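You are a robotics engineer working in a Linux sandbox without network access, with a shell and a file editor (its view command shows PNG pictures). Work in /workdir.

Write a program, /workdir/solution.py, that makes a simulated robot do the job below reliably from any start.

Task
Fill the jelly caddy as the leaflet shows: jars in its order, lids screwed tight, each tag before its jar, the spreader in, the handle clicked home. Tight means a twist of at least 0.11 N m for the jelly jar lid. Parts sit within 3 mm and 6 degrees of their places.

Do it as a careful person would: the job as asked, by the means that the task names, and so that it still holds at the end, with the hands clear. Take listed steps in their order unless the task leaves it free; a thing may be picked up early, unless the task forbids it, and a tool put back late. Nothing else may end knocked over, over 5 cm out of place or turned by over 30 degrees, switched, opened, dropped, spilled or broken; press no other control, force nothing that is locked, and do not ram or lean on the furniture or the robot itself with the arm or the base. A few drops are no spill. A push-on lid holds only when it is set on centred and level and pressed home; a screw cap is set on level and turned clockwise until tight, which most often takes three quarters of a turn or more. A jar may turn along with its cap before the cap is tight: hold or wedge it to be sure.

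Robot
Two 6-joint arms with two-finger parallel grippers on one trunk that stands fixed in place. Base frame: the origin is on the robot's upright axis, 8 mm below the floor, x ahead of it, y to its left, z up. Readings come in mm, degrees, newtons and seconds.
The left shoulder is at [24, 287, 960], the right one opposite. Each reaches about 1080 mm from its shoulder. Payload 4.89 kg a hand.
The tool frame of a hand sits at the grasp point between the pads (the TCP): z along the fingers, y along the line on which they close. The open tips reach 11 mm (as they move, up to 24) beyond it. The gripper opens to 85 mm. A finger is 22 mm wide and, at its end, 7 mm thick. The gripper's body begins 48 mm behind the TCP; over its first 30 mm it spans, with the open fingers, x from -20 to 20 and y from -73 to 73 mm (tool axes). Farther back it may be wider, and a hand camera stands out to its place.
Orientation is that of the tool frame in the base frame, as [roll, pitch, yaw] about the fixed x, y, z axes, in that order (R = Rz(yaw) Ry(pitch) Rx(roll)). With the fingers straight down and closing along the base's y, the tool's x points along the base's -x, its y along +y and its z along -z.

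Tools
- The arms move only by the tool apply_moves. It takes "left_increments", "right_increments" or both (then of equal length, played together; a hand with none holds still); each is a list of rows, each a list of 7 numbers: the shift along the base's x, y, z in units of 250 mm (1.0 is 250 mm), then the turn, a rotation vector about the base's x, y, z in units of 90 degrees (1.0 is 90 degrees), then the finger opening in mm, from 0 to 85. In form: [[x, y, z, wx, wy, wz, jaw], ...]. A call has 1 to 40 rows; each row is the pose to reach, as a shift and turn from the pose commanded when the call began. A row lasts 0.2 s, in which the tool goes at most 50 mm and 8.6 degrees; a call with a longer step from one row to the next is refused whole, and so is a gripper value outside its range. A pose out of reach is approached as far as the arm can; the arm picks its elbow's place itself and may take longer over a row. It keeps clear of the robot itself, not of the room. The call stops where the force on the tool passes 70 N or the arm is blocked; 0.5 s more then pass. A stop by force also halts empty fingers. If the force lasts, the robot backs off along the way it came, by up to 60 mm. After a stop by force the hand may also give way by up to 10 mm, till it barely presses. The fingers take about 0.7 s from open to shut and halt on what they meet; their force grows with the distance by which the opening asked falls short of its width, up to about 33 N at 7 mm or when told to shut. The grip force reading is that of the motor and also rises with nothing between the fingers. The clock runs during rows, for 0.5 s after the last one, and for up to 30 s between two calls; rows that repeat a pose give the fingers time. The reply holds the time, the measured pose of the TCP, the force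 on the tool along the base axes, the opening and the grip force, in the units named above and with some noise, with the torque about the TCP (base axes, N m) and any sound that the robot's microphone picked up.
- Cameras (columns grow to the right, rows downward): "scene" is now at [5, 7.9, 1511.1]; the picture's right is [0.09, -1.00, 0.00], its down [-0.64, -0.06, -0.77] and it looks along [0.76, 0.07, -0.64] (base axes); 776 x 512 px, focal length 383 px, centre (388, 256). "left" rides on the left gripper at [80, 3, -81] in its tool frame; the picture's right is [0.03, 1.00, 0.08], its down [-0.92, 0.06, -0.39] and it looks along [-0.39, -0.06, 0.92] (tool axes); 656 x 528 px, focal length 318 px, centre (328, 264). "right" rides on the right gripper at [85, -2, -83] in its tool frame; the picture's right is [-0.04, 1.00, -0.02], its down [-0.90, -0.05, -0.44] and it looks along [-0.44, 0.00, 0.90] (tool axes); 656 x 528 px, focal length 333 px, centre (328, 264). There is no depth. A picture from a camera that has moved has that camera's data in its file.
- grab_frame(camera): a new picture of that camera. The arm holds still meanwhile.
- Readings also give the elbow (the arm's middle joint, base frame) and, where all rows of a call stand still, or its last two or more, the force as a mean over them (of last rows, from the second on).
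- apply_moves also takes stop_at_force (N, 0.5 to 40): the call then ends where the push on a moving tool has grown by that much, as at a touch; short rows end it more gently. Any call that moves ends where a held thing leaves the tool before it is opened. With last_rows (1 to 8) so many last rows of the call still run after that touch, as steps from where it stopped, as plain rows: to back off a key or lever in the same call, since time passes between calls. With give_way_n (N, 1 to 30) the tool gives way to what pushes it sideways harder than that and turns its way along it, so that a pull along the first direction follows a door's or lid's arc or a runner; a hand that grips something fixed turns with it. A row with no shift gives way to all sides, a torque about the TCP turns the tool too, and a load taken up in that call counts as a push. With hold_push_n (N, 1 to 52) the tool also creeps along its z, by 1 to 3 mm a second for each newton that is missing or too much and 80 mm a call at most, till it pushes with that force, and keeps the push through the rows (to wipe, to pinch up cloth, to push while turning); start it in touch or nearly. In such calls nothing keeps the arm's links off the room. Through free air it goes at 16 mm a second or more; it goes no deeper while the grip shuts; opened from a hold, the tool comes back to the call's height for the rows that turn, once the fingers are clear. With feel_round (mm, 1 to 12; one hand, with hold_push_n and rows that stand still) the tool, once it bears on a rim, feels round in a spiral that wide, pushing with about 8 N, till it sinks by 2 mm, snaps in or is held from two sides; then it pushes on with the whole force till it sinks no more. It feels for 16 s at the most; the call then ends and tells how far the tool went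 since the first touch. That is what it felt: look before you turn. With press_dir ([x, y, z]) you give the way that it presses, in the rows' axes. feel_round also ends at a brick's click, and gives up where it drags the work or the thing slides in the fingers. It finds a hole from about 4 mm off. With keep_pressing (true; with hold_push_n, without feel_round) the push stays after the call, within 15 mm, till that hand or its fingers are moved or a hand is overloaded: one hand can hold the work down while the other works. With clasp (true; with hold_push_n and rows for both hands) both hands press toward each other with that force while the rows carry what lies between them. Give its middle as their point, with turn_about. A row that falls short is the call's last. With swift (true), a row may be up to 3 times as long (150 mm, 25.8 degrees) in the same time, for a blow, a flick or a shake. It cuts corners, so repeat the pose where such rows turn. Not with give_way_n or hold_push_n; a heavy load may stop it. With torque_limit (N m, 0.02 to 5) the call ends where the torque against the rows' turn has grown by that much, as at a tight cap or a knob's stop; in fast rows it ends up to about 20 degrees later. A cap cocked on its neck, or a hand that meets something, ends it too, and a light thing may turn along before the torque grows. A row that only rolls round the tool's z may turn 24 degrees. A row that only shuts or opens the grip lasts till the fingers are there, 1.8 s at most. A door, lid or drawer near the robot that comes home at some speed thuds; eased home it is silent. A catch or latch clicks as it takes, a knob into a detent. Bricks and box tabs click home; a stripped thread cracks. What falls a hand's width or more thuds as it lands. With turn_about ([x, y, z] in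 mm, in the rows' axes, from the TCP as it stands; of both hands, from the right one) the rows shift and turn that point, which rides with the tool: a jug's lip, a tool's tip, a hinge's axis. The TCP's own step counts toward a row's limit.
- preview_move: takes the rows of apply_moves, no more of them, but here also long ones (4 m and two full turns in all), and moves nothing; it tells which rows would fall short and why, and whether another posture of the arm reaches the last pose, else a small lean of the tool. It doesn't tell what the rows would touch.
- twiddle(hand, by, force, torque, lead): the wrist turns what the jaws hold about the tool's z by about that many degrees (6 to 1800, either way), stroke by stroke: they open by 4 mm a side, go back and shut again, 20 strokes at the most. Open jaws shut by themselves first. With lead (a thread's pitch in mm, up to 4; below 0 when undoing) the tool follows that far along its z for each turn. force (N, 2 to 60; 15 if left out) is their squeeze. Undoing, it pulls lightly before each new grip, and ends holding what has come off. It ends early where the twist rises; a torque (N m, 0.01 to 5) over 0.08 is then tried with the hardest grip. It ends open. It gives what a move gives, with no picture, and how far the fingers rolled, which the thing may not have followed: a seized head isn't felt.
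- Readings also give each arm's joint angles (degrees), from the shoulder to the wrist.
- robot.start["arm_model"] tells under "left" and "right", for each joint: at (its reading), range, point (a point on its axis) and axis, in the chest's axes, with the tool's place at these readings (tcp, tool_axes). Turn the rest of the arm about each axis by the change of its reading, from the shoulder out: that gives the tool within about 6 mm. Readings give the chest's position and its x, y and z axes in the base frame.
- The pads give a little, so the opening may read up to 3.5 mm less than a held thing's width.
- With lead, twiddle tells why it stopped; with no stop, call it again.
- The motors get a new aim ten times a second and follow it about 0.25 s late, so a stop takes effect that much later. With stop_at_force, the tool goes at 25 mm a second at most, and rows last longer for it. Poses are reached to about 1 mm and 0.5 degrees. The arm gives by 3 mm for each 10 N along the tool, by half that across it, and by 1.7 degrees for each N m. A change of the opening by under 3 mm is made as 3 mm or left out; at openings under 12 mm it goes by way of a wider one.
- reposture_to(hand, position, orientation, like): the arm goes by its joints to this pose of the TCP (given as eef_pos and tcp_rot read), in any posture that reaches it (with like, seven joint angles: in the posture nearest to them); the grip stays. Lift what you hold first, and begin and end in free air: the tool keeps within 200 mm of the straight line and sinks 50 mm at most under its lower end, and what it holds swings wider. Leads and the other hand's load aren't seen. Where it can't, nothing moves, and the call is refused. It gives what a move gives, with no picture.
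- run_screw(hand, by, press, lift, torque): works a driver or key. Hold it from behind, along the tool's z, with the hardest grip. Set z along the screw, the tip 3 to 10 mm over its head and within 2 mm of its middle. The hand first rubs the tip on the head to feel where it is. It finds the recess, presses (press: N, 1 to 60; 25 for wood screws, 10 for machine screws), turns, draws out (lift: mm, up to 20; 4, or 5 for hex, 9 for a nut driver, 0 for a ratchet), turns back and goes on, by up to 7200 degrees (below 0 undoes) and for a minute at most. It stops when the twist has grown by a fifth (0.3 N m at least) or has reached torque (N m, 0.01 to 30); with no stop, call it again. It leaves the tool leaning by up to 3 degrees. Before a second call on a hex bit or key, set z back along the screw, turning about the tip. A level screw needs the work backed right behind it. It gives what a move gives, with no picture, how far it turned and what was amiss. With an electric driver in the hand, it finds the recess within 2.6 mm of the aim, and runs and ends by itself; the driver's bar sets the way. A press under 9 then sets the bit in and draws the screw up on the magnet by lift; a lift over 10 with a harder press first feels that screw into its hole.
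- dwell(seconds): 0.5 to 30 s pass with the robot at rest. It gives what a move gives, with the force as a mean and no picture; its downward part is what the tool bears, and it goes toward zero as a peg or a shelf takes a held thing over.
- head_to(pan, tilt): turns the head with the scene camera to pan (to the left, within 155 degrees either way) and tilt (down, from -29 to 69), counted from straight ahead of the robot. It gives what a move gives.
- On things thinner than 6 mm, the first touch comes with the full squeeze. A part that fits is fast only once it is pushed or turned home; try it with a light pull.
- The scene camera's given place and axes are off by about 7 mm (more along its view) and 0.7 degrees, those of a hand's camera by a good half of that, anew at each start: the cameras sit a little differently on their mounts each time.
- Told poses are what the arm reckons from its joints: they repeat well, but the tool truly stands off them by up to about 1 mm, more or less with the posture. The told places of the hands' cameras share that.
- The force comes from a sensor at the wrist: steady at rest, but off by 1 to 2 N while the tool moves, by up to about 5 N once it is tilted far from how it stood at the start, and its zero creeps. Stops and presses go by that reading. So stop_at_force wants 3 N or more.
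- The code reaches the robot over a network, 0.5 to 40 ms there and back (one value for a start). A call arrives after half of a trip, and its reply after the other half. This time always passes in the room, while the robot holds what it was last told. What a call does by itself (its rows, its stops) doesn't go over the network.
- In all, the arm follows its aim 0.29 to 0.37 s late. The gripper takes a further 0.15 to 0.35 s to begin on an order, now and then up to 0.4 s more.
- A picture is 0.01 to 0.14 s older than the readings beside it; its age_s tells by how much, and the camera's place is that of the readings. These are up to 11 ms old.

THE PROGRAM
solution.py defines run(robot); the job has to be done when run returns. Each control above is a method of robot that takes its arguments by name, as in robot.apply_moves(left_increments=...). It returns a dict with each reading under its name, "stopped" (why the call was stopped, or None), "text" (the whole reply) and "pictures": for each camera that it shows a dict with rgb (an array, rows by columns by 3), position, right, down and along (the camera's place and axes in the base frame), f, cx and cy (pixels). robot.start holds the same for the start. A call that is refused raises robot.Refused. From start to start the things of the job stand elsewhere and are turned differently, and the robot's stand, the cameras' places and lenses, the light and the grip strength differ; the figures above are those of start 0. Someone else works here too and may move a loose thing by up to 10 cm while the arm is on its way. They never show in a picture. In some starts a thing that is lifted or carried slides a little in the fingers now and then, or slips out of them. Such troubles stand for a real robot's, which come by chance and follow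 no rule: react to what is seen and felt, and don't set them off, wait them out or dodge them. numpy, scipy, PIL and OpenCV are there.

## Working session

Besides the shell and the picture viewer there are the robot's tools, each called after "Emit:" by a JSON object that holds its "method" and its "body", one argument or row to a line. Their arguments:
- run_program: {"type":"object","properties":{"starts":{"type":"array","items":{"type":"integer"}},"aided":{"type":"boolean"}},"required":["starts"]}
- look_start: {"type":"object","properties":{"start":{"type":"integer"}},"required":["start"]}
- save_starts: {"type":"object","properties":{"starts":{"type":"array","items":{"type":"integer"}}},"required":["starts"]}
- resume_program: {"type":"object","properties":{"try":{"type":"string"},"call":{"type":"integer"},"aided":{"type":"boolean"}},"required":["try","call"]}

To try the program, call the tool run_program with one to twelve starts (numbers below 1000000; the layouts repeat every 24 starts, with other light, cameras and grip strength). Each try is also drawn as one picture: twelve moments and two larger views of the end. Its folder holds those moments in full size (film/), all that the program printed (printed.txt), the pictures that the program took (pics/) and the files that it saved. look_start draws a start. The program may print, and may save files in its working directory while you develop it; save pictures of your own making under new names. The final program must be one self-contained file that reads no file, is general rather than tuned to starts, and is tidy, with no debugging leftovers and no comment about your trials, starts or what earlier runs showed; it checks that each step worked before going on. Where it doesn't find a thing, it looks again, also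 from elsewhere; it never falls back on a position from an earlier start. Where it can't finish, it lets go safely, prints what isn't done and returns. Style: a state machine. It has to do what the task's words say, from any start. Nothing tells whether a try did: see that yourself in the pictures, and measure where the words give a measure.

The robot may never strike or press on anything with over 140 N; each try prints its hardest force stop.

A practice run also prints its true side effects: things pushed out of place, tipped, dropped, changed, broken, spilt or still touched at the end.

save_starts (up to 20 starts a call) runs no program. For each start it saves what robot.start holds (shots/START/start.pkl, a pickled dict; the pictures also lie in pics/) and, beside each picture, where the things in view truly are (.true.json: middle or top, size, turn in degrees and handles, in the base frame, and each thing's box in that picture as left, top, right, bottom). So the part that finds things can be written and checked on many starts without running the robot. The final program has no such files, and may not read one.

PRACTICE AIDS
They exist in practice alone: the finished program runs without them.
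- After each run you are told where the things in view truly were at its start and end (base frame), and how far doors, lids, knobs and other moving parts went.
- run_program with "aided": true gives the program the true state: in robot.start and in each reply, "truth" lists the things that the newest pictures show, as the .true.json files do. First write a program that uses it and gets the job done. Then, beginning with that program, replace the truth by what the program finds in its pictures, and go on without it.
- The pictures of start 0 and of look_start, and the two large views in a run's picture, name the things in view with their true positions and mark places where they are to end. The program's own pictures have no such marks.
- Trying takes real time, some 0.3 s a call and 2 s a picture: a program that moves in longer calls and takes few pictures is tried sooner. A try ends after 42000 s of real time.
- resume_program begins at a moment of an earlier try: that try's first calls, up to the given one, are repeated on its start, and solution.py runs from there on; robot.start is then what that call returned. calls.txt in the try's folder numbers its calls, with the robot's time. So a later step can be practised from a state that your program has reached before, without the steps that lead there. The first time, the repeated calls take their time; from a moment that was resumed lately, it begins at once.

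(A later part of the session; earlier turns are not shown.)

```bash
cd /workdir && awk 'length>100 {print FILENAME": "FNR}' src/*.py; wc -l src/*.py; cat src/45_bench.py
```

```text
src/45_bench.py: 195
   143 src/10_geometry.py
   258 src/20_parts.py
   180 src/30_vision.py
    49 src/35_calibration.py
   200 src/40_search.py
   309 src/45_bench.py
   167 src/50_arm.py
   419 src/60_planner.py
   526 src/70_job.py
  2251 total


# ---------------------------------------------------------------- what stands where

WORK_AREA = np.array([(350, -850), (1270, 850)])
ROUGH_TABLE_HEIGHT = 730.0  # only a first guess for the search; the height is then measured
POOR_FIT, GOOD_FIT, FINE_FIT, SURE_FIT = 0.3, 0.45, 0.55, 0.68
FASTENERS = ("lid", "handle")  # parts that are screwed or pressed home once they are set in


def best_of(thing, poses, views, scopes, others=()):
    """Fit a thing from several poses and leave it at the best; tells how good that is."""
    outcomes = [(0.0, thing.pose)]
    for pose in poses:
        thing.move_to(pose)
        support = [fit(thing, views, scope, others) for scope in scopes][-1]
        outcomes.append((support, thing.pose))
    support, pose = max(outcomes, key=lambda outcome: outcome[0])
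    thing.move_to(pose)
    return support


def closest_views(thing, views, count=6):
    views = sorted(views, key=lambda view: (not view.sees(thing.middle[None])[0],
                                            np.linalg.norm(view.eye - thing.middle)))
    return views[:count]


@dataclass(eq=False)
class Seat:
    """A part's place in the caddy."""

    kind: str
    spot: tuple
    flavour: str
    fastened: bool
    turned: float = 0.0  # how far a lid has been screwed on

    def __str__(self):
        return f"the {self.flavour} {self.kind}".replace("  ", " ")

    def takes(self, thing):
        return thing.kind == self.kind and thing.flavour in ("", self.flavour)


class Bench:
    """What is known of the table and the things on it."""

    def __init__(self, caddy, leaflet):
        self.caddy, self.leaflet = caddy, leaflet
        self.table, self.scale = caddy.pose[2, 3], caddy.scale
        self.things = [caddy, leaflet]
        self.stocked = False  # whether the table has been looked over before
        self.suspects = []  # things that the next look over the table is to find afresh
        self.clutter = np.zeros((0, 3))
        self.ground = np.zeros((0, 2))  # spots that have borne a thing

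    def all(self, *kinds):
        return [thing for thing in self.things if thing.kind in kinds]

    def missing(self):
        return [kind for kind in KINDS if len(self.all(kind)) < KINDS[kind].count]

    def remove(self, thing):
        self.things = [other for other in self.things if other is not thing]
        for host in self.things:
            host.guests = [guest for guest in host.guests if guest is not thing]

    def add(self, thing):
        self.remove(thing)
        for host in self.all("caddy", "holder"):
            if host.distance(at_height(thing.pose[None, :2, 3], self.table + 5))[0] < 0:
                host.guests.append(thing)
        self.things.append(thing)

    def occupant(self, seat):
        """The right part, if it stands in a seat."""
        for thing in filter(seat.takes, self.caddy.guests):
            off = self.caddy.inward(thing.pose[:3, 3]) - seat.spot
            rise, lean = (7, 8) if seat.kind in FASTENERS else (2.5, 5)
            if np.hypot(*off[:2]) < 3 and off[2] < rise and lean_of(thing.pose) < lean:
                return thing
        return None

    def track(self, thing, views, scope):
        """Bring a thing's pose up to date; tells whether it is still about where it was."""
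        before = thing.pose
        if fit(thing, closest_views(thing, views), scope, self.things) > GOOD_FIT:
            return True
        thing.move_to(before)
        return False

    def confirm(self, thing, views):
        """Tells whether a thing is seen where it is thought to be; a lid stands for its jar."""
        pose, mouth = thing.pose, thing.outward([(0, 0, JAR_TOP)])
        if thing.kind == "jar" and any(lid.distance(mouth)[0] < 0 for lid in self.all("lid")):
            return True
        seen = self.track(thing, views, (2, 2, 2, 0.5, 0.5, 1))
        thing.move_to(pose)
        return seen

    def check(self, view):
        """Make sure that the loose things of which there is a good view are still in place."""
        for thing in self.all("caddy", "holder", "handle", "jar", "lid"):
            others = [other for other in self.things if other is not thing]
            if (thing not in self.caddy.guests and np.linalg.norm(view.eye - thing.middle) < 520
                    and view.sees(thing.skin, others).mean() > 0.8
                    and fit(thing.at(thing.pose), [view], (4, 4, 2, 0, 0, 1), others) < POOR_FIT):
                raise Trouble(f"{thing} is no longer where it was")

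    def follow_lengthwise(self, thing, views):
        """Search along a long thing, most of whose edges still fit when it is pushed that way."""
        poses = [thing.frame(x=step) for step in range(-96, 97, 12)]
        best_of(thing, poses, closest_views(thing, views), [(7, 7, 0, 0, 0, 2)], self.things)

    def take_stock(self, views):
        """Check all known things against views of the whole table, and search for the rest."""
        while self.suspects:
            self.remove(self.suspects.pop())
        for thing in self.all("caddy", "holder", "handle"):
            if thing not in self.caddy.guests:
                self.follow_lengthwise(thing, views)
        if not self.track(self.caddy, views, (6, 6, 0, 0, 0, 2)):
            self.find_caddy(views)
        for thing in self.all(*KINDS.keys() - {"caddy", "leaflet"}):
            if not (self.confirm(thing, views) if thing in self.caddy.guests
                    else self.track(thing, views, (4, 4, 0, 0, 0, 4))):
                for lost in (thing, *thing.guests):
                    self.remove(lost)
        for kind in self.missing():
            guesses = self.in_sockets(kind, views)
            if (0, 0) in KINDS[kind].rests:
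                guesses += [(support, guess) for support, guess in self.on_table(kind, views)
                            if self.clearance(guess) > -3]
            if self.stocked and kind == "handle":
                guesses += self.leaning(kind, views)
            elif self.stocked and kind != "holder":
                guesses += self.fallen(kind, views)
            self.admit(guesses, views)
        for kind in ("tag", "jar"):
            self.tell_flavours(self.all(kind), views)
        corners = np.concatenate([thing.outward(thing.shape.corners) for thing in self.things])
        self.ground = np.r_[self.ground, corners[corners[:, 2] < self.table + 5, :2]]
        self.find_clutter(views)
        self.stocked = True

    def tell_flavours(self, parts, views):
        """Name the new parts by their colours, then once more all that stand upright."""
        tints = {part: tint_of(part, closest_views(part, views, 8), self.things) for part in parts}
        coloured = [part for part in parts if np.linalg.norm(tints[part]) > 0.08]
        for group in ([part for part in coloured if not part.flavour],
                      [part for part in coloured if lean_of(part.pose) < 5]):
            taken = [part.flavour for part in parts if part not in group]
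            free = [flavour for flavour in HUES if flavour not in taken]
            flavours = flavours_of([tints[part] for part in group], free, 50)
            for part, flavour in zip(group, flavours or ()):
                part.flavour = flavour
        for part in parts:
            if not part.flavour:
                self.remove(part)

    def find_caddy(self, views):
        sought = self.caddy.at(shift(z=self.table))
        poses = candidates(sought, views, WORK_AREA, self.table + CADDY_TOP * self.scale, 3, [])
        poses += [pose @ turn(z=180) for pose in poses]
        if best_of(self.caddy, poses, views, [(8, 8, 0, 0, 0, 2)], self.caddy.guests) < GOOD_FIT:
            raise Trouble("the caddy is not to be seen")

    def support(self, guess, views, scope):
        return fit(guess, closest_views(guess, views), scope, self.things,
                   shift(*guess.middle) @ turn(z=yaw_of(guess.pose)))

    def guesses(self, kind, poses, views, scope):
        """Things fitted from some poses, each with how well the views bear it out."""
        things = [Thing(kind, pose, self.scale) for pose in poses]
        return [(self.support(thing, views, scope), thing) for thing in things]

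    def in_sockets(self, kind, views):
        holders = self.all("holder") if kind in ("tag", "spreader") else []
        slots = [holder.frame(*slot, HOLDER_FLOOR) for holder in holders for slot in HOLDER_SLOTS]
        seats = [self.caddy.frame(*spot) for spot in KINDS[kind].seats]
        guesses = (self.guesses(kind, slots, views, (3, 3, 0, 2, 2, 3))
                   + self.guesses(kind, seats, views, (1, 1, 4 * (kind == "lid"), 0, 0, 1)))
        if self.stocked and kind == "tag":
            guesses += self.jammed(slots + seats, views)
        return guesses

    def jammed(self, slots, views):
        """Guesses of a tag that has dropped askew into one of some slots."""
        guesses = []
        for slot, roll in product(slots, range(-90, 90, 18)):
            middle = slot @ shift(z=TAG_TOP / 2 + 6)
            tag = Thing("tag", middle @ turn(y=roll) @ shift(z=-TAG_TOP / 2), self.scale)
            if all(other.distance(tag.middle[None])[0] > 0 for other in self.all("tag")):
                support = fit(tag, closest_views(tag, views), (6, 1, 7, 2, 10, 1), self.things, middle)
                guesses.append((support - 0.06, tag))
        return guesses

    def on_table(self, kind, views, lean=0.0, rise=0.0):
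        sought = Thing(kind, shift(z=self.table + rise), self.scale)
        if lean:
            sought.pose = sought.resting(turn(x=lean), self.table + rise)
        level = sought.outward((0, 0, KINDS[kind].level))[2]
        poses = candidates(sought, views, WORK_AREA, level, 2 * KINDS[kind].count + 5, self.things)
        if kind == "jar":
            poses = [pose @ turn(z=yaw) for pose, yaw in product(poses, range(0, 60, 15))]
        scope = {"handle": (50, 6, 0, 0, 0, 2), "jar": (5, 5, 0, 0, 0, 10)}
        return self.guesses(kind, poses, views, scope.get(kind, (6, 6, 0, 0, 0, 4)))

    def leaning(self, kind, views):
        """Guesses of a long part that may lean anyhow, with its feet on the table or the caddy."""
        guesses = []
        for lean, rise in product((0, 93, -93, 70, -70, 46, -46, 23, -23), (0, CADDY_TOP)):
            rough = sorted(self.on_table(kind, views, lean, rise), key=lambda pair: -pair[0])[:2]
            askew = rough
            for scope in ((20, 8, 12, 12, 4, 2), (6, 3, 3, 4, 1, 1)):
                askew = self.guesses(kind, [guess.pose for _, guess in askew], views, scope)
            guesses += self.weighed(rough, askew)
            if any(support > SURE_FIT for support, _ in guesses):
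                break
        return [(support, guess) for support, guess in guesses if support > GOOD_FIT]

    def fallen(self, kind, views):
        """Guesses of a part that may lie anyhow, on the table or on other things."""
        edges = {view: stray_edges(view, self.things) for view in views}
        spots = self.grid(80)
        spots = spots[cdist(spots, [view.eye[:2] for view in views]).min(axis=1) < 190]
        points = np.concatenate([at_height(spots, self.table + z) for z in range(3, 95, 10)])
        guesses = []
        for spot in busy_spots(points, edges, self.things, 14):
            sought = Thing(kind, shift(*spot), self.scale)
            near = {view: edges[view] for view in closest_views(sought, views)}
            poses = tumbled_poses(sought, spot, near, self.floor)
            askew = self.guesses(kind, poses, views, (3, 3, 3, 8, 8, 8))
            poses = [self.settled(guess) for _, guess in askew]
            level = self.guesses(kind, poses, views, (3, 3, 0, 0, 0, 4))
            askew = [pair for pair, pose in zip(askew, poses) if max(apart(pair[1].pose, pose)) > 6]
            guesses += self.weighed(level, askew)
            if any(support > SURE_FIT for support, _ in guesses):
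                break
        least = GOOD_FIT if kind == "jar" else FINE_FIT
        return [(support, guess) for support, guess in guesses if support > least]

    def weighed(self, level, askew):
        """Guesses with their support lessened by what speaks against them."""
        return [(support - doubt - self.misfit(guess), guess)
                for doubt, group in ((0, level), (0.04, askew)) for support, guess in group]

    def misfit(self, guess):
        """What speaks against a thing that floats, or cuts into another."""
        clearance = self.clearance(guess)
        return max(0.0, 0.1 * (clearance - 2.5), 0.012 * (-2 - clearance))

    def floor(self, spots):
        """The height of the table, the tag holder or the caddy at some spots."""
        heights = np.zeros(len(spots))
        for host, top in product(self.all("caddy", "holder"), (CADDY_FLOOR, HOLDER_TOP, CADDY_TOP)):
            heights[host.distance(at_height(spots, self.table + (top - 1) * self.scale)) < 0] = top
        return self.table + heights * self.scale

    def clearance(self, guess):
        """How far a thing is from touching anything; below zero where it cuts into something."""
        skin = guess.skin
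        gaps = [other.distance(skin).min() for other in self.things if other is not self.leaflet]
        return min(skin[:, 2].min() - self.table, *gaps)

    def settled(self, guess):
        """The pose in which a thing lies flat on its lowest face."""
        normals = guess.shape.solids[0].planes[:, :3] @ guess.pose[:3, :3].T
        lowest_face = normals[normals[:, 2].argmin()]
        angle = np.degrees(np.arccos(min(-lowest_face[2], 1)))
        attitude = turn(*(angle * unit(np.cross(UP, lowest_face)))) @ guess.pose
        height = self.floor(guess.skin[:, :2]).max()
        return shift(*guess.middle[:2]) @ guess.resting(attitude, height)

    def admit(self, guesses, views):
        """Take in the best guesses of a kind of part, as far as any is missing."""
        def remoteness(guess):
            return max(min(np.hypot(*(view.eye - guess.middle)[:2]) for view in views), 150) / 1000

        for support, guess in sorted(guesses, key=lambda pair: remoteness(pair[1]) - pair[0]):
            rivals = [other for other in self.things if other is not self.caddy]
            if (guess.kind in self.missing() and support > 0.75 * GOOD_FIT
                    and all(other.distance(guess.middle[None])[0] > 0 for other in rivals)
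                    and self.support(guess, views, (1, 1, 0, 0, 0, 1)) > GOOD_FIT):
                near = closest_views(guess, views, 20)
                if self.stocked and upside_down(guess, near, self.things):
                    guess.pose = guess.frame(z=2 * guess.shape.middle[2]) @ turn(x=180)
                    self.support(guess, views, (1, 1, 0, 0, 0, 1))
                self.add(guess)

    def grid(self, margin, gap=8):
        """Spots all over the part of the table that is in use."""
        low, high = self.ground.min(axis=0) - margin, self.ground.max(axis=0) + margin
        return np.mgrid[low[0]:high[0]:gap, low[1]:high[1]:gap].reshape(2, -1).T

    def find_clutter(self, views):
        """Dark things that are no part of the kit: what looks dark from all sides."""
        spots = self.grid(150)
        greys = [np.percentile(view.rgb, 60) for view in views]
        layers = []
        for height in range(15, 150, 10):
            points = at_height(spots, self.table + height)
            seen = np.array([view.sees(points, self.things, 4) for view in views])
            dark = np.array([view.colours(points).max(axis=1) < 0.55 * grey
                             for view, grey in zip(views, greys)])
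            layers.append(points[(dark | ~seen).all(axis=0) & (seen.sum(axis=0) > 1)])
            spots = layers[-1][:, :2]
        self.clutter = np.concatenate(layers)
```

```bash
cd /workdir && cat src/70_job.py
```

```text
# ---------------------------------------------------------------- the job

STEPS = ("tag", "jar", "lid", "spreader", "handle")
BINDING_TORQUE, TIGHT_TORQUE = 0.06, 0.165
LEAST_TURN, MOST_TURN, TIGHTENING_TURN = 150, 1200, 60
MOST_MOVES, MOST_TROUBLES = 50, 16
SHORT_SLIDE = 42.0  # a longer slide of the caddy is put off until the jars are out of its way
# Sideways offsets with which a part is offered to its seat, one after the other.
OFFERS = np.r_[[(0, 0), (0, 0)], polygon(0.9, 6), polygon(1.8, 10)]
# Ways in which a part may have slid and turned between the pads, the least first.
SLIDES = sorted(product((-10, 0, 10), [0], range(-27, 19, 9), [0], (-28, -14, 0, 14, 28), [0]),
                key=np.linalg.norm)
# Where a hand looks over the table from: x, distance to its own side, tilt and wrist angle.
SURVEY_STATIONS = ((420, 230, 20, 0), (520, 130, -5, 0), (740, 130, -10, 0), (800, 130, 20, 0),
                   (930, 40, 25, 150), (930, 380, 25, 150), (820, 450, 20, 0), (740, 450, -10, 0),
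                   (520, 450, -5, 0), (730, 680, 10, 0), (600, 680, -10, 0), (420, 620, 20, 0))


def thread(tool, angle, step=8.0):
    """Tool poses that follow a lid's thread through an angle."""
    angles = np.linspace(0, angle, int(np.ceil(abs(angle) / step)) + 1)[1:]
    return [tool @ shift(z=THREAD_PITCH * part / 360) @ turn(z=part) for part in angles]


def close_looks(arm, point):
    """Poses from which an arm's camera sees a point from near by and from all sides."""
    over = arm.drawn_in(arm.pointing(point + (0, 50 * arm.sign, 175)), 5)
    return [arm.rolled(over, 0), arm.rolled(over, -125), arm.rolled(over, 125),
            arm.pointing(point + (-40, 170 * arm.sign, 180), -75 * arm.sign, 28),
            arm.pointing(point + (-130, 0, 170), 0, 30),
            arm.pointing(point + (-60, 60 * arm.sign, 175), 0, -20)]


class State(Enum):
    FIND_CADDY = auto()
    CALIBRATE = auto()
    READ_LEAFLET = auto()
    SURVEY = auto()
    CHOOSE = auto()
    OVERLOOK = auto()
    APPROACH = auto()
    GRASP = auto()
    DRAW_NEAR = auto()
    CARRY = auto()
    SET_DOWN = auto()
    ALIGN = auto()
    INSERT = auto()
    SCREW = auto()
    TIGHTEN = auto()
    LET_GO = auto()
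    PRESS = auto()
    RECOVER = auto()
    FINISH = auto()


class Job:
    """The state machine. Each state has a method of its name that returns the next state."""

    def __init__(self, robot):
        self.robot = robot
        self.arms = [Arm(robot, "right"), Arm(robot, "left")]
        self.caddy, self.leaflet = Thing("caddy", np.eye(4)), Thing("leaflet", np.eye(4))
        self.bench = None
        self.seats = []
        self.seat = None  # the seat that is being filled
        self.move = None  # the pick and place that is under way
        self.hold = None  # the held part's pose in the tool frame
        self.doubt = None  # a spot that needs a close look before the work goes on
        self.checked = False  # whether nothing was touched since the last survey
        self.idle_twist = 0.0  # what the wrist reads when it twists nothing
        self.moves = self.offers = self.troubles = 0

    def run(self, state):
        while state:
            try:
                state = getattr(self, state.name.lower())()
            except (Trouble, self.robot.Refused) as trouble:
                print(f"{state.name}: {trouble}")
                self.troubles += 1
                state = {State.FINISH: None, State.RECOVER: State.FINISH}.get(state, State.RECOVER)

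    # ------------------------------------------------------------ moving about

    def other(self, arm):
        return self.arms[arm is self.arms[0]]

    def go(self, arm, goal):
        goal = arm.drawn_in(goal, 1)
        arm.follow(Planner(self.bench).route(arm, goal) if self.bench
                   else arm.line(arm.aim, goal, 35))

    def park(self, arm):
        rest = arm.pointing((430, 700 * arm.sign, 1080))
        if apart(arm.pose, rest)[0] > 10:
            self.go(arm, rest)
        arm.jaw = WIDE_OPEN

    def travel(self, arm, goal):
        """Take an arm to a goal, with the other one out of its way."""
        self.park(self.other(arm))
        self.go(arm, goal)

    def look_from(self, arm, pose):
        self.travel(arm, pose)
        return arm.look()

    def elsewhere(self):
        """A shift that makes the looks after each trouble new ones."""
        dice = np.random.default_rng(self.troubles)
        return dice.uniform((-50, -50, 0), (20, 50, 30)) * (self.troubles > 0)

    # ------------------------------------------------------------ getting to know the table

    def find_caddy(self):
        self.bench = None
        for arm in self.arms:
            self.park(arm)
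            arm.mount[:] = np.eye(4)
        self.robot.head_to(pan=float(self.elsewhere()[1] / 3), tilt=40.0)
        views = [View(self.robot.grab_frame(camera="scene")["pictures"]["scene"], np.eye(4))]
        height = ROUGH_TABLE_HEIGHT + self.elsewhere()[1] / 2
        self.caddy = Thing("caddy", shift(z=height))
        poses = candidates(self.caddy, views, WORK_AREA, height + CADDY_TOP, 4, [])
        if best_of(self.caddy, poses, views, [(15, 15, 15, 0, 0, 3)]) < GOOD_FIT:
            raise Trouble("the caddy is not to be seen")
        poses = [shift(*(self.caddy.middle[:2] + behind), height) @ turn(z=-90)
                 for behind in product(range(100, 501, 100), range(-400, 401, 100))]
        scopes = [(80, 80, 0, 0, 0, 25), (20, 20, 15, 0, 0, 6)]
        if best_of(self.leaflet, poses, views, scopes) < GOOD_FIT:
            raise Trouble("the leaflet is not to be seen")
        return State.CALIBRATE

    def calibrate(self):
        caddy = self.caddy
        top = np.r_[caddy.middle[:2], ROUGH_TABLE_HEIGHT + CADDY_TOP] + self.elsewhere() / 2
        views = [self.look_from(arm, pose) for arm in self.arms for pose in close_looks(arm, top)]
        for seen in (views[:1], views[::3]):
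            for _ in range(2):
                look_alikes = [shift(*caddy.outward((PITCH * k, 0, 0))) @ turn(z=yaw)
                               for k in (-1, 0, 1) for yaw in yaw_of(caddy.pose) + np.r_[0, 180]]
                best_of(caddy, look_alikes, seen, [(30, 30, 35, 0, 0, 4), (8, 8, 12, 0.7, 0.7, 1)])
            agreement = min(Calibration(caddy, [arm.mount for arm in self.arms]).run(views))
        if agreement < GOOD_FIT:
            raise Trouble("the views of the caddy do not agree")
        self.bench = Bench(caddy, self.leaflet)
        return State.READ_LEAFLET

    def read_leaflet(self):
        leaflet, readings = self.leaflet, []
        leaflet.pose[2, 3] = self.bench.table
        for arm, distance in zip(self.arms, (380, 300)):
            point = leaflet.outward(carry(LEAFLET_FACE, (0, 170, 0))) + self.elsewhere() / 2
            view = self.look_from(arm, arm.watching(point, yaw_of(leaflet.pose) + 90, 45, distance))
            scopes = [(50, 35, 0, 0, 0, 6), (10, 10, 0, 0, 0, 2)]
            if best_of(leaflet, [leaflet.pose], [view], scopes) > GOOD_FIT:
                readings += [read_row(leaflet, view, row) for row in (DRAWN_TAGS, DRAWN_JARS)]
        order = max(filter(None, readings), key=readings.count, default=None)
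        if not order or readings.count(order) < 2:
            raise Trouble("the leaflet could not be read")
        print("The leaflet shows:", ", ".join(order))
        self.seats = [Seat(kind, spot, order[k] if KINDS[kind].count > 1 else "",
                           fastened=kind not in FASTENERS)
                      for kind in STEPS for k, spot in enumerate(KINDS[kind].seats)]
        return State.SURVEY

    def survey(self):
        bench, planner, views = self.bench, Planner(self.bench), []
        for arm in sorted(self.arms, key=lambda arm: -arm.pose[0, 3]):
            if arm.jaw < WIDE_OPEN:
                self.park(arm)
            poses = [arm.pointing((x, y * arm.sign, bench.table + 270), 0, tilt)
                     for x, y, tilt, _ in SURVEY_STATIONS]
            poses = [arm.rolled(pose, roll * arm.sign) if roll else pose
                     for pose, (*_, roll) in zip(poses, SURVEY_STATIONS)]
            if self.doubt is not None:
                poses += close_looks(arm, np.r_[self.doubt[:2], bench.table + 30])
            for pose in poses:
                pose = arm.drawn_in(shift(*self.elsewhere()) @ pose, 5)
                if arm.reaches(pose) and planner.gap(arm, pose, WIDE_OPEN) > 20:
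                    with suppress(Trouble, self.robot.Refused):
                        views.append(self.look_from(arm, pose))
        if len(views) < len(SURVEY_STATIONS):
            raise Trouble("the arms could not look over the table")
        bench.take_stock(views)
        if bench.missing():
            raise Trouble("not all found: " + ", ".join(bench.missing()))
        self.doubt, self.checked = None, True
        return State.CHOOSE

    # ------------------------------------------------------------ choosing what to do

    def undone(self):
        return [seat for seat in self.seats if not (seat.fastened and self.bench.occupant(seat))]

    def unseated(self):
        seated = [self.bench.occupant(seat) for seat in self.seats]
        return [thing for thing in self.bench.things if thing not in seated]

    def choose(self):
        undone = self.undone()
        if not undone and not self.checked:
            self.doubt = self.caddy.middle
        if self.doubt is not None:
            return State.SURVEY
        if not undone or self.moves == MOST_MOVES:
            return State.FINISH
        self.checked, self.moves, self.offers = False, self.moves + 1, 0
        if undone[0].kind == "handle" and self.bench.occupant(undone[0]):
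            self.seat = undone[0]
            return State.PRESS
        for self.seat, self.move in self.ways_on(undone):
            if self.move:
                return State.OVERLOOK
        for thing in filter(undone[0].takes, self.unseated()):
            self.doubt = thing.middle
            self.bench.suspects.append(thing)
        raise Trouble(f"no grasp brings {undone[0]} to its seat")

    def ways_on(self, undone):
        """Seats and moves that would bring the current step on, the most direct first."""
        bench, arms, unseated = self.bench, self.arms, self.unseated()
        lids = [seat for seat in undone if seat.kind == "lid"]
        if not upright_in_reach(arms, self.caddy, lids, 2.5):
            move = Planner(bench).move_into_reach(arms, lids)
            if move and (move.cost < SHORT_SLIDE or undone[0] in lids):
                yield lids[0], move
        pairs = [(seat, thing) for seat, thing in product(undone, bench.things)
                 if thing is bench.occupant(seat)
                 or (seat.takes(thing) and thing in unseated and not bench.occupant(seat))]
        pairs.sort(key=lambda pair: apart(bench.caddy.frame(*pair[0].spot), pair[1].pose)[0])
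        due = [(seat, thing) for seat, thing in pairs if seat.kind == undone[0].kind]
        direct = (Planner(bench, thing).move_to_seat(arms, seat) for seat, thing in due)
        for move in sorted(islice(filter(None, direct), len(HUES)), key=lambda move: move.cost):
            yield move.seat, move
        hindered = [pair for pair in due if not Planner(bench, pair[1]).unhindered(arms, pair[0])]
        for seat, thing in due:
            if (seat, thing) not in hindered:
                yield seat, Planner(bench, thing).move_to_stopover(arms, seat)
        for seat, thing in hindered:
            for part, its_seat in {part: seat for seat, part in pairs if part is not thing}.items():
                yield its_seat, Planner(bench, part).move_aside(arms, its_seat, thing, seat)

    # ------------------------------------------------------------ picking and placing

    def overlook(self):
        """See that all still stands as known between the part and its goal."""
        move = self.move
        between = (move.thing.pose + move.goal)[:3, 3] / 2
        self.bench.check(self.look_from(move.arm, move.arm.watching(between, 0, 10, 380)))
        return State.APPROACH

    def approach(self):
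        arm, thing, grasp = self.move.arm, self.move.thing, self.move.grasp
        arm.jaw = grasp.opening
        view = self.look_from(arm, thing.pose @ grasp.pose @ shift(z=-BACK))
        scope = {"lid": (5, 5, 0, 0, 0, 0), "handle": (3, 3, 0, 0, 0, 0.5)}
        if not self.bench.track(thing, [view], scope.get(thing.kind, (4, 4, 0, 0, 0, 3))):
            raise Trouble(f"{thing} is no longer where it was")
        self.bench.check(view)
        return State.GRASP

    def grasp(self):
        arm, thing, grasp, seat = self.move.arm, self.move.thing, self.move.grasp, self.seat
        goal = thing.pose @ grasp.pose
        if not arm.move(goal @ shift(z=-5), 4, stop_at_force=7):
            arm.steer(goal, 1.5, stop_at_force=7)
        if apart(arm.pose, goal)[0] > 2.5:
            raise Trouble(f"the hand met something on its way to {thing}")
        arm.grip(0)
        if not self.grips():
            raise Trouble(f"the fingers missed {thing}")
        if thing is self.caddy:
            return State.DRAW_NEAR
        if seat.turned and thing is self.bench.occupant(seat):
            return State.SCREW
        self.hold = inverse(arm.pose) @ thing.pose
        self.hold[1, 3] = inverse(grasp.pose)[1, 3]
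        self.bench.remove(thing)
        for listener in self.arms:
            listener.heard.clear()
        return State.CARRY

    def grips(self):
        return self.move.arm.jaw == 0 and abs(self.move.arm.opening - self.move.grasp.width) < 3.7

    def check_grip(self):
        if not self.grips():
            raise Trouble(f"{self.move.thing} slipped out of the fingers")

    def draw_near(self):
        """Slide the caddy over the table, to where the lids can be turned."""
        arm, caddy = self.move.arm, self.caddy
        hold = inverse(arm.pose) @ caddy.pose
        stopped = arm.steer(self.move.goal @ inverse(hold), 2, stop_at_force=20)
        caddy.move_to(shift(*(arm.pose @ hold - caddy.pose)[:2, 3]) @ caddy.pose)
        arm.grip(self.move.grasp.opening)
        arm.move(arm.aim @ shift(z=-BACK))
        if stopped or not self.bench.track(caddy, [arm.look()], (8, 8, 0, 0, 0, 6)):
            raise Trouble("the caddy did not slide as it should")
        self.move = None
        return State.CHOOSE

    def carry(self):
        arm, thing = self.move.arm, self.move.thing
        self.park(self.other(arm))
        if arm.move(shift(z=RISE) @ arm.aim, 5, stop_at_force=15):
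            raise Trouble(f"{thing} could not be lifted: {arm.reply['stopped']}")
        self.check_grip()
        planner = Planner(self.bench, thing)
        hover = arm.drawn_in(shift(z=RISE) @ self.move.goal @ inverse(self.hold))
        arm.follow(planner.low_route(arm, hover, self.hold) or planner.route(arm, hover, self.hold))
        self.check_grip()
        return State.ALIGN if self.move.seat else State.SET_DOWN

    def measure_hold(self, views):
        """See how the part sits in the fingers, as it may have slid in them."""
        arm, thing = self.move.arm, self.move.thing
        self.check_grip()
        pads = arm.pose @ shift(z=tip_length(arm.opening) - 8)
        scope, outcomes = (6, 1, 6, 8 if thing.kind == "handle" else 0.7, 8, 0.7), []
        for slide in SLIDES:
            frame = pads @ twist(slide)
            thing.pose = frame @ inverse(pads) @ arm.pose @ self.hold
            support = fit(thing, views, scope, self.bench.things, frame)
            outcomes.append((support - np.linalg.norm(slide) / 400, thing.pose))
            if support > SURE_FIT:
                break
        support, thing.pose = max(outcomes, key=lambda outcome: outcome[0])
        if support < GOOD_FIT:
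            raise Trouble(f"{thing} does not sit in the fingers as it should")
        self.hold = inverse(arm.pose) @ thing.pose

    def placing(self):
        """The tool pose that brings the held part to its goal; a round one keeps its heading."""
        goal, thing = self.move.goal, self.move.thing
        if thing.kind == "lid":
            goal = goal @ turn(z=yaw_of(inverse(goal) @ thing.pose))
        return goal @ inverse(self.hold)

    def set_down(self):
        arm = self.move.arm
        self.measure_hold([arm.look()])
        goal = self.placing()
        if not arm.steer(shift(z=4) @ goal, 4, stop_at_force=5):
            arm.steer(shift(z=-5) @ goal, 0.6, stop_at_force=3)
        return State.LET_GO

    def align(self):
        arm, thing, caddy, bench = self.move.arm, self.move.thing, self.caddy, self.bench
        heading, view = yaw_of(inverse(caddy.pose) @ self.move.goal), arm.look()
        thing.pose = arm.pose @ self.hold
        seen = self.see_caddy(view, (8, 8, 1, 0, 0, 3))
        if seen is None:
            raise Trouble("the caddy is no longer where it was")
        caddy.move_to(seen)
        self.move.goal = caddy.frame(*self.seat.spot) @ turn(z=heading)
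        self.measure_hold([view, *self.side_views()])
        caddy.move_to(shift(z=bench.table - seen[2, 3]) @ seen)
        if (Planner(bench, thing).gap(arm, self.placing(), self.move.grasp.release) < -1
                or not arm.reaches(self.placing(), -2)):
            raise Trouble(f"{thing} has slid too far in the fingers")
        return State.INSERT

    def see_caddy(self, view, scope):
        """The caddy's pose as one view shows it behind the held part, if it does."""
        caddy, before = self.caddy, self.caddy.pose
        support = fit(caddy, [view], scope, [*self.bench.things, self.move.thing], grow=2)
        seen = caddy.pose if support > GOOD_FIT else None
        caddy.move_to(before)
        return seen

    def side_views(self):
        """The free hand's view of the held part, set right by the caddy, if it can get one."""
        worker, witness = self.move.arm, self.other(self.move.arm)
        lookout = Planner(self.bench, self.move.thing).lookout(witness, worker, self.seat)
        if lookout is None:
            return []
        with suppress(Trouble, self.robot.Refused):
            self.go(witness, lookout)
        view = witness.look(worker)
        self.park(witness)
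        seen = self.see_caddy(view, (3, 3, 2, 0, 0, 0.5))
        if seen is None:
            return []
        view.told = self.caddy.pose @ inverse(seen) @ view.told
        return [view]

    def insert(self):
        arm, thing, depth = self.move.arm, self.move.thing, KINDS[self.seat.kind].depth
        goal = shift(*OFFERS[self.offers]) @ self.placing()
        creep, touch = (0.6, 3.5) if thing.kind == "lid" else (1, 5)
        for height, step, force in ((depth + 8, 4, 5), (depth + 5, 2, 5), (depth + 2.5, 2, 5),
                                    (-4, creep, touch)):
            if arm.steer(shift(z=height) @ goal, step, stop_at_force=force):
                break
        if self.offers % 2 and thing.kind != "lid" and arm.pose[2, 3] - goal[2, 3] > depth - 3:
            arm.play([arm.aim] * 3, hold_push_n=8, feel_round=2.5, press_dir=[0, 0, -1])
        self.check_grip()
        if arm.pose[2, 3] - goal[2, 3] < 2.2:
            self.seat.turned = 0.0
            self.seat.fastened = thing.kind not in FASTENERS
            return State.SCREW if thing.kind == "lid" else State.LET_GO
        self.offers += 1
        arm.move(shift(z=goal[2, 3] + depth + 11 - arm.aim[2, 3]) @ arm.aim, 4)
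        if self.offers == len(OFFERS):
            raise Trouble(f"{thing} does not go into its seat")
        return State.ALIGN

    def release(self):
        """Open the fingers, with the part at its goal."""
        move = self.move
        sunk = THREAD_PITCH * min(self.seat.turned / 360, 1) if move.seat else 0
        move.thing.pose, self.hold = move.goal @ shift(z=-sunk), None
        self.bench.add(move.thing)
        move.arm.grip(move.grasp.release)

    def let_go(self):
        arm, thing = self.move.arm, self.move.thing
        self.release()
        arm.move(arm.aim @ shift(z=-BACK))
        if not self.bench.confirm(thing, [arm.look()]):
            raise Trouble(f"{thing} did not stay where it was put")
        self.move = None
        return State.CHOOSE

    # ------------------------------------------------------------ fastening

    def screw(self):
        """Take a new, upright grip on the lid and turn it by a stroke, or until it binds."""
        arm, lid = self.move.arm, self.move.thing
        self.release()
        arm.steer(arm.rolled(lid.pose @ self.move.grasp.pose, 1 - ROLL_LIMIT))
        roll, self.idle_twist = arm.roll, arm.torque[2]
        arm.grip(0)
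        self.check_grip()
        binds = arm.play(thread(arm.aim, ROLL_LIMIT - TIGHTENING_TURN - roll),
                         hold_push_n=5, torque_limit=BINDING_TORQUE)
        self.seat.turned += arm.roll - roll
        if self.seat.turned > MOST_TURN:
            self.seat.turned = 0.0
            raise Trouble(f"{self.seat} does not take the thread")
        return State.TIGHTEN if binds else State.SCREW

    def tighten(self):
        """Turn on in small steps, reading the twist at rest after each."""
        arm, seat, twists = self.move.arm, self.seat, [0.0]
        for pose in thread(arm.aim, TIGHTENING_TURN, step=2.5):
            arm.play([pose, pose])
            seat.turned += 2.5
            twists.append(arm.torque[2] - self.idle_twist)
            if np.mean(twists[-2:]) > TIGHT_TORQUE:
                break
        else:
            return State.SCREW
        if seat.turned < LEAST_TURN:
            arm.play(thread(arm.aim, -seat.turned))
            seat.turned = 0.0
            raise Trouble(f"{seat} was cocked")
        print(f"Tightened {seat} to {np.mean(twists[-2:]):.2f} N m.")
        seat.fastened = True
        return State.LET_GO

    def press(self):
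        """Push the handle down with shut fingers until it is heard to snap in."""
        bar = self.bench.occupant(self.seat).outward((0, 0, BAR_HEIGHT))
        yaw, reach = yaw_of(self.caddy.pose) + 90, BAR_RADIUS + tip_length(0)
        options = [(arm, shift(z=20) @ arm.pointing(bar, yaw, tilt) @ shift(z=-reach))
                   for tilt, arm in product((0, 10, 20, 30), self.arms)]
        options = [(arm, over) for arm, over in options if arm.reaches(over, 2)]
        if not options:
            raise Trouble("the handle is out of reach")
        arm, over = options[0]
        arm.grip(0)
        self.travel(arm, over)
        if arm.move(shift(z=-28) @ over, 2, stop_at_force=6):
            for force in (25, 35, 50):
                arm.play([arm.aim] * 12, hold_push_n=force, press_dir=[0, 0, -1])
                self.seat.fastened = any(listener.heard for listener in self.arms)
                if self.seat.fastened:
                    break
        arm.move(shift(z=40) @ arm.pose)
        if not self.seat.fastened:
            raise Trouble("the handle did not click home")
        print("The handle clicked home.")
        return State.CHOOSE

    # ------------------------------------------------------------ troubles and the end

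    def recover(self):
        """Put down what is still held and draw the hand back, then look again."""
        move = self.move
        if move:
            arm, first_trouble = move.arm, self.doubt is None
            self.doubt = arm.pose[:3, 3]
            arm.play([arm.aim] * 5)
            if self.hold is not None and arm.opening > 1.5:
                move.grasp = replace(move.grasp, pose=inverse(self.hold))
                move.goal = Planner(self.bench, move.thing).place_to_leave(arm, move.grasp)
                move.seat = None
                if first_trouble and self.grips() and move.goal is not None:
                    return State.CARRY
                arm.move(shift(z=self.bench.table - arm.aim[2, 3]) @ arm.aim, 2, stop_at_force=4)
            if move.thing is not self.caddy:
                self.bench.suspects.append(move.thing)
            self.move = self.hold = None
            arm.grip(min(WIDE_OPEN, max(arm.jaw, arm.opening + 8 * (arm.jaw == 0))))
            arm.move(arm.aim @ shift(z=-BACK))
        if self.troubles > MOST_TROUBLES:
            return State.FINISH
        return State.SURVEY if self.seats else State.FIND_CADDY

    def finish(self):
        if not self.seats:
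            print("Not done: no part is in the caddy.")
        elif self.undone():
            print("Not done:", ", ".join(map(str, self.undone())))
        else:
            print("The caddy is filled.")
        for arm in self.arms:
            self.park(arm)


def run(robot):
    Job(robot).run(State.FIND_CADDY)
```

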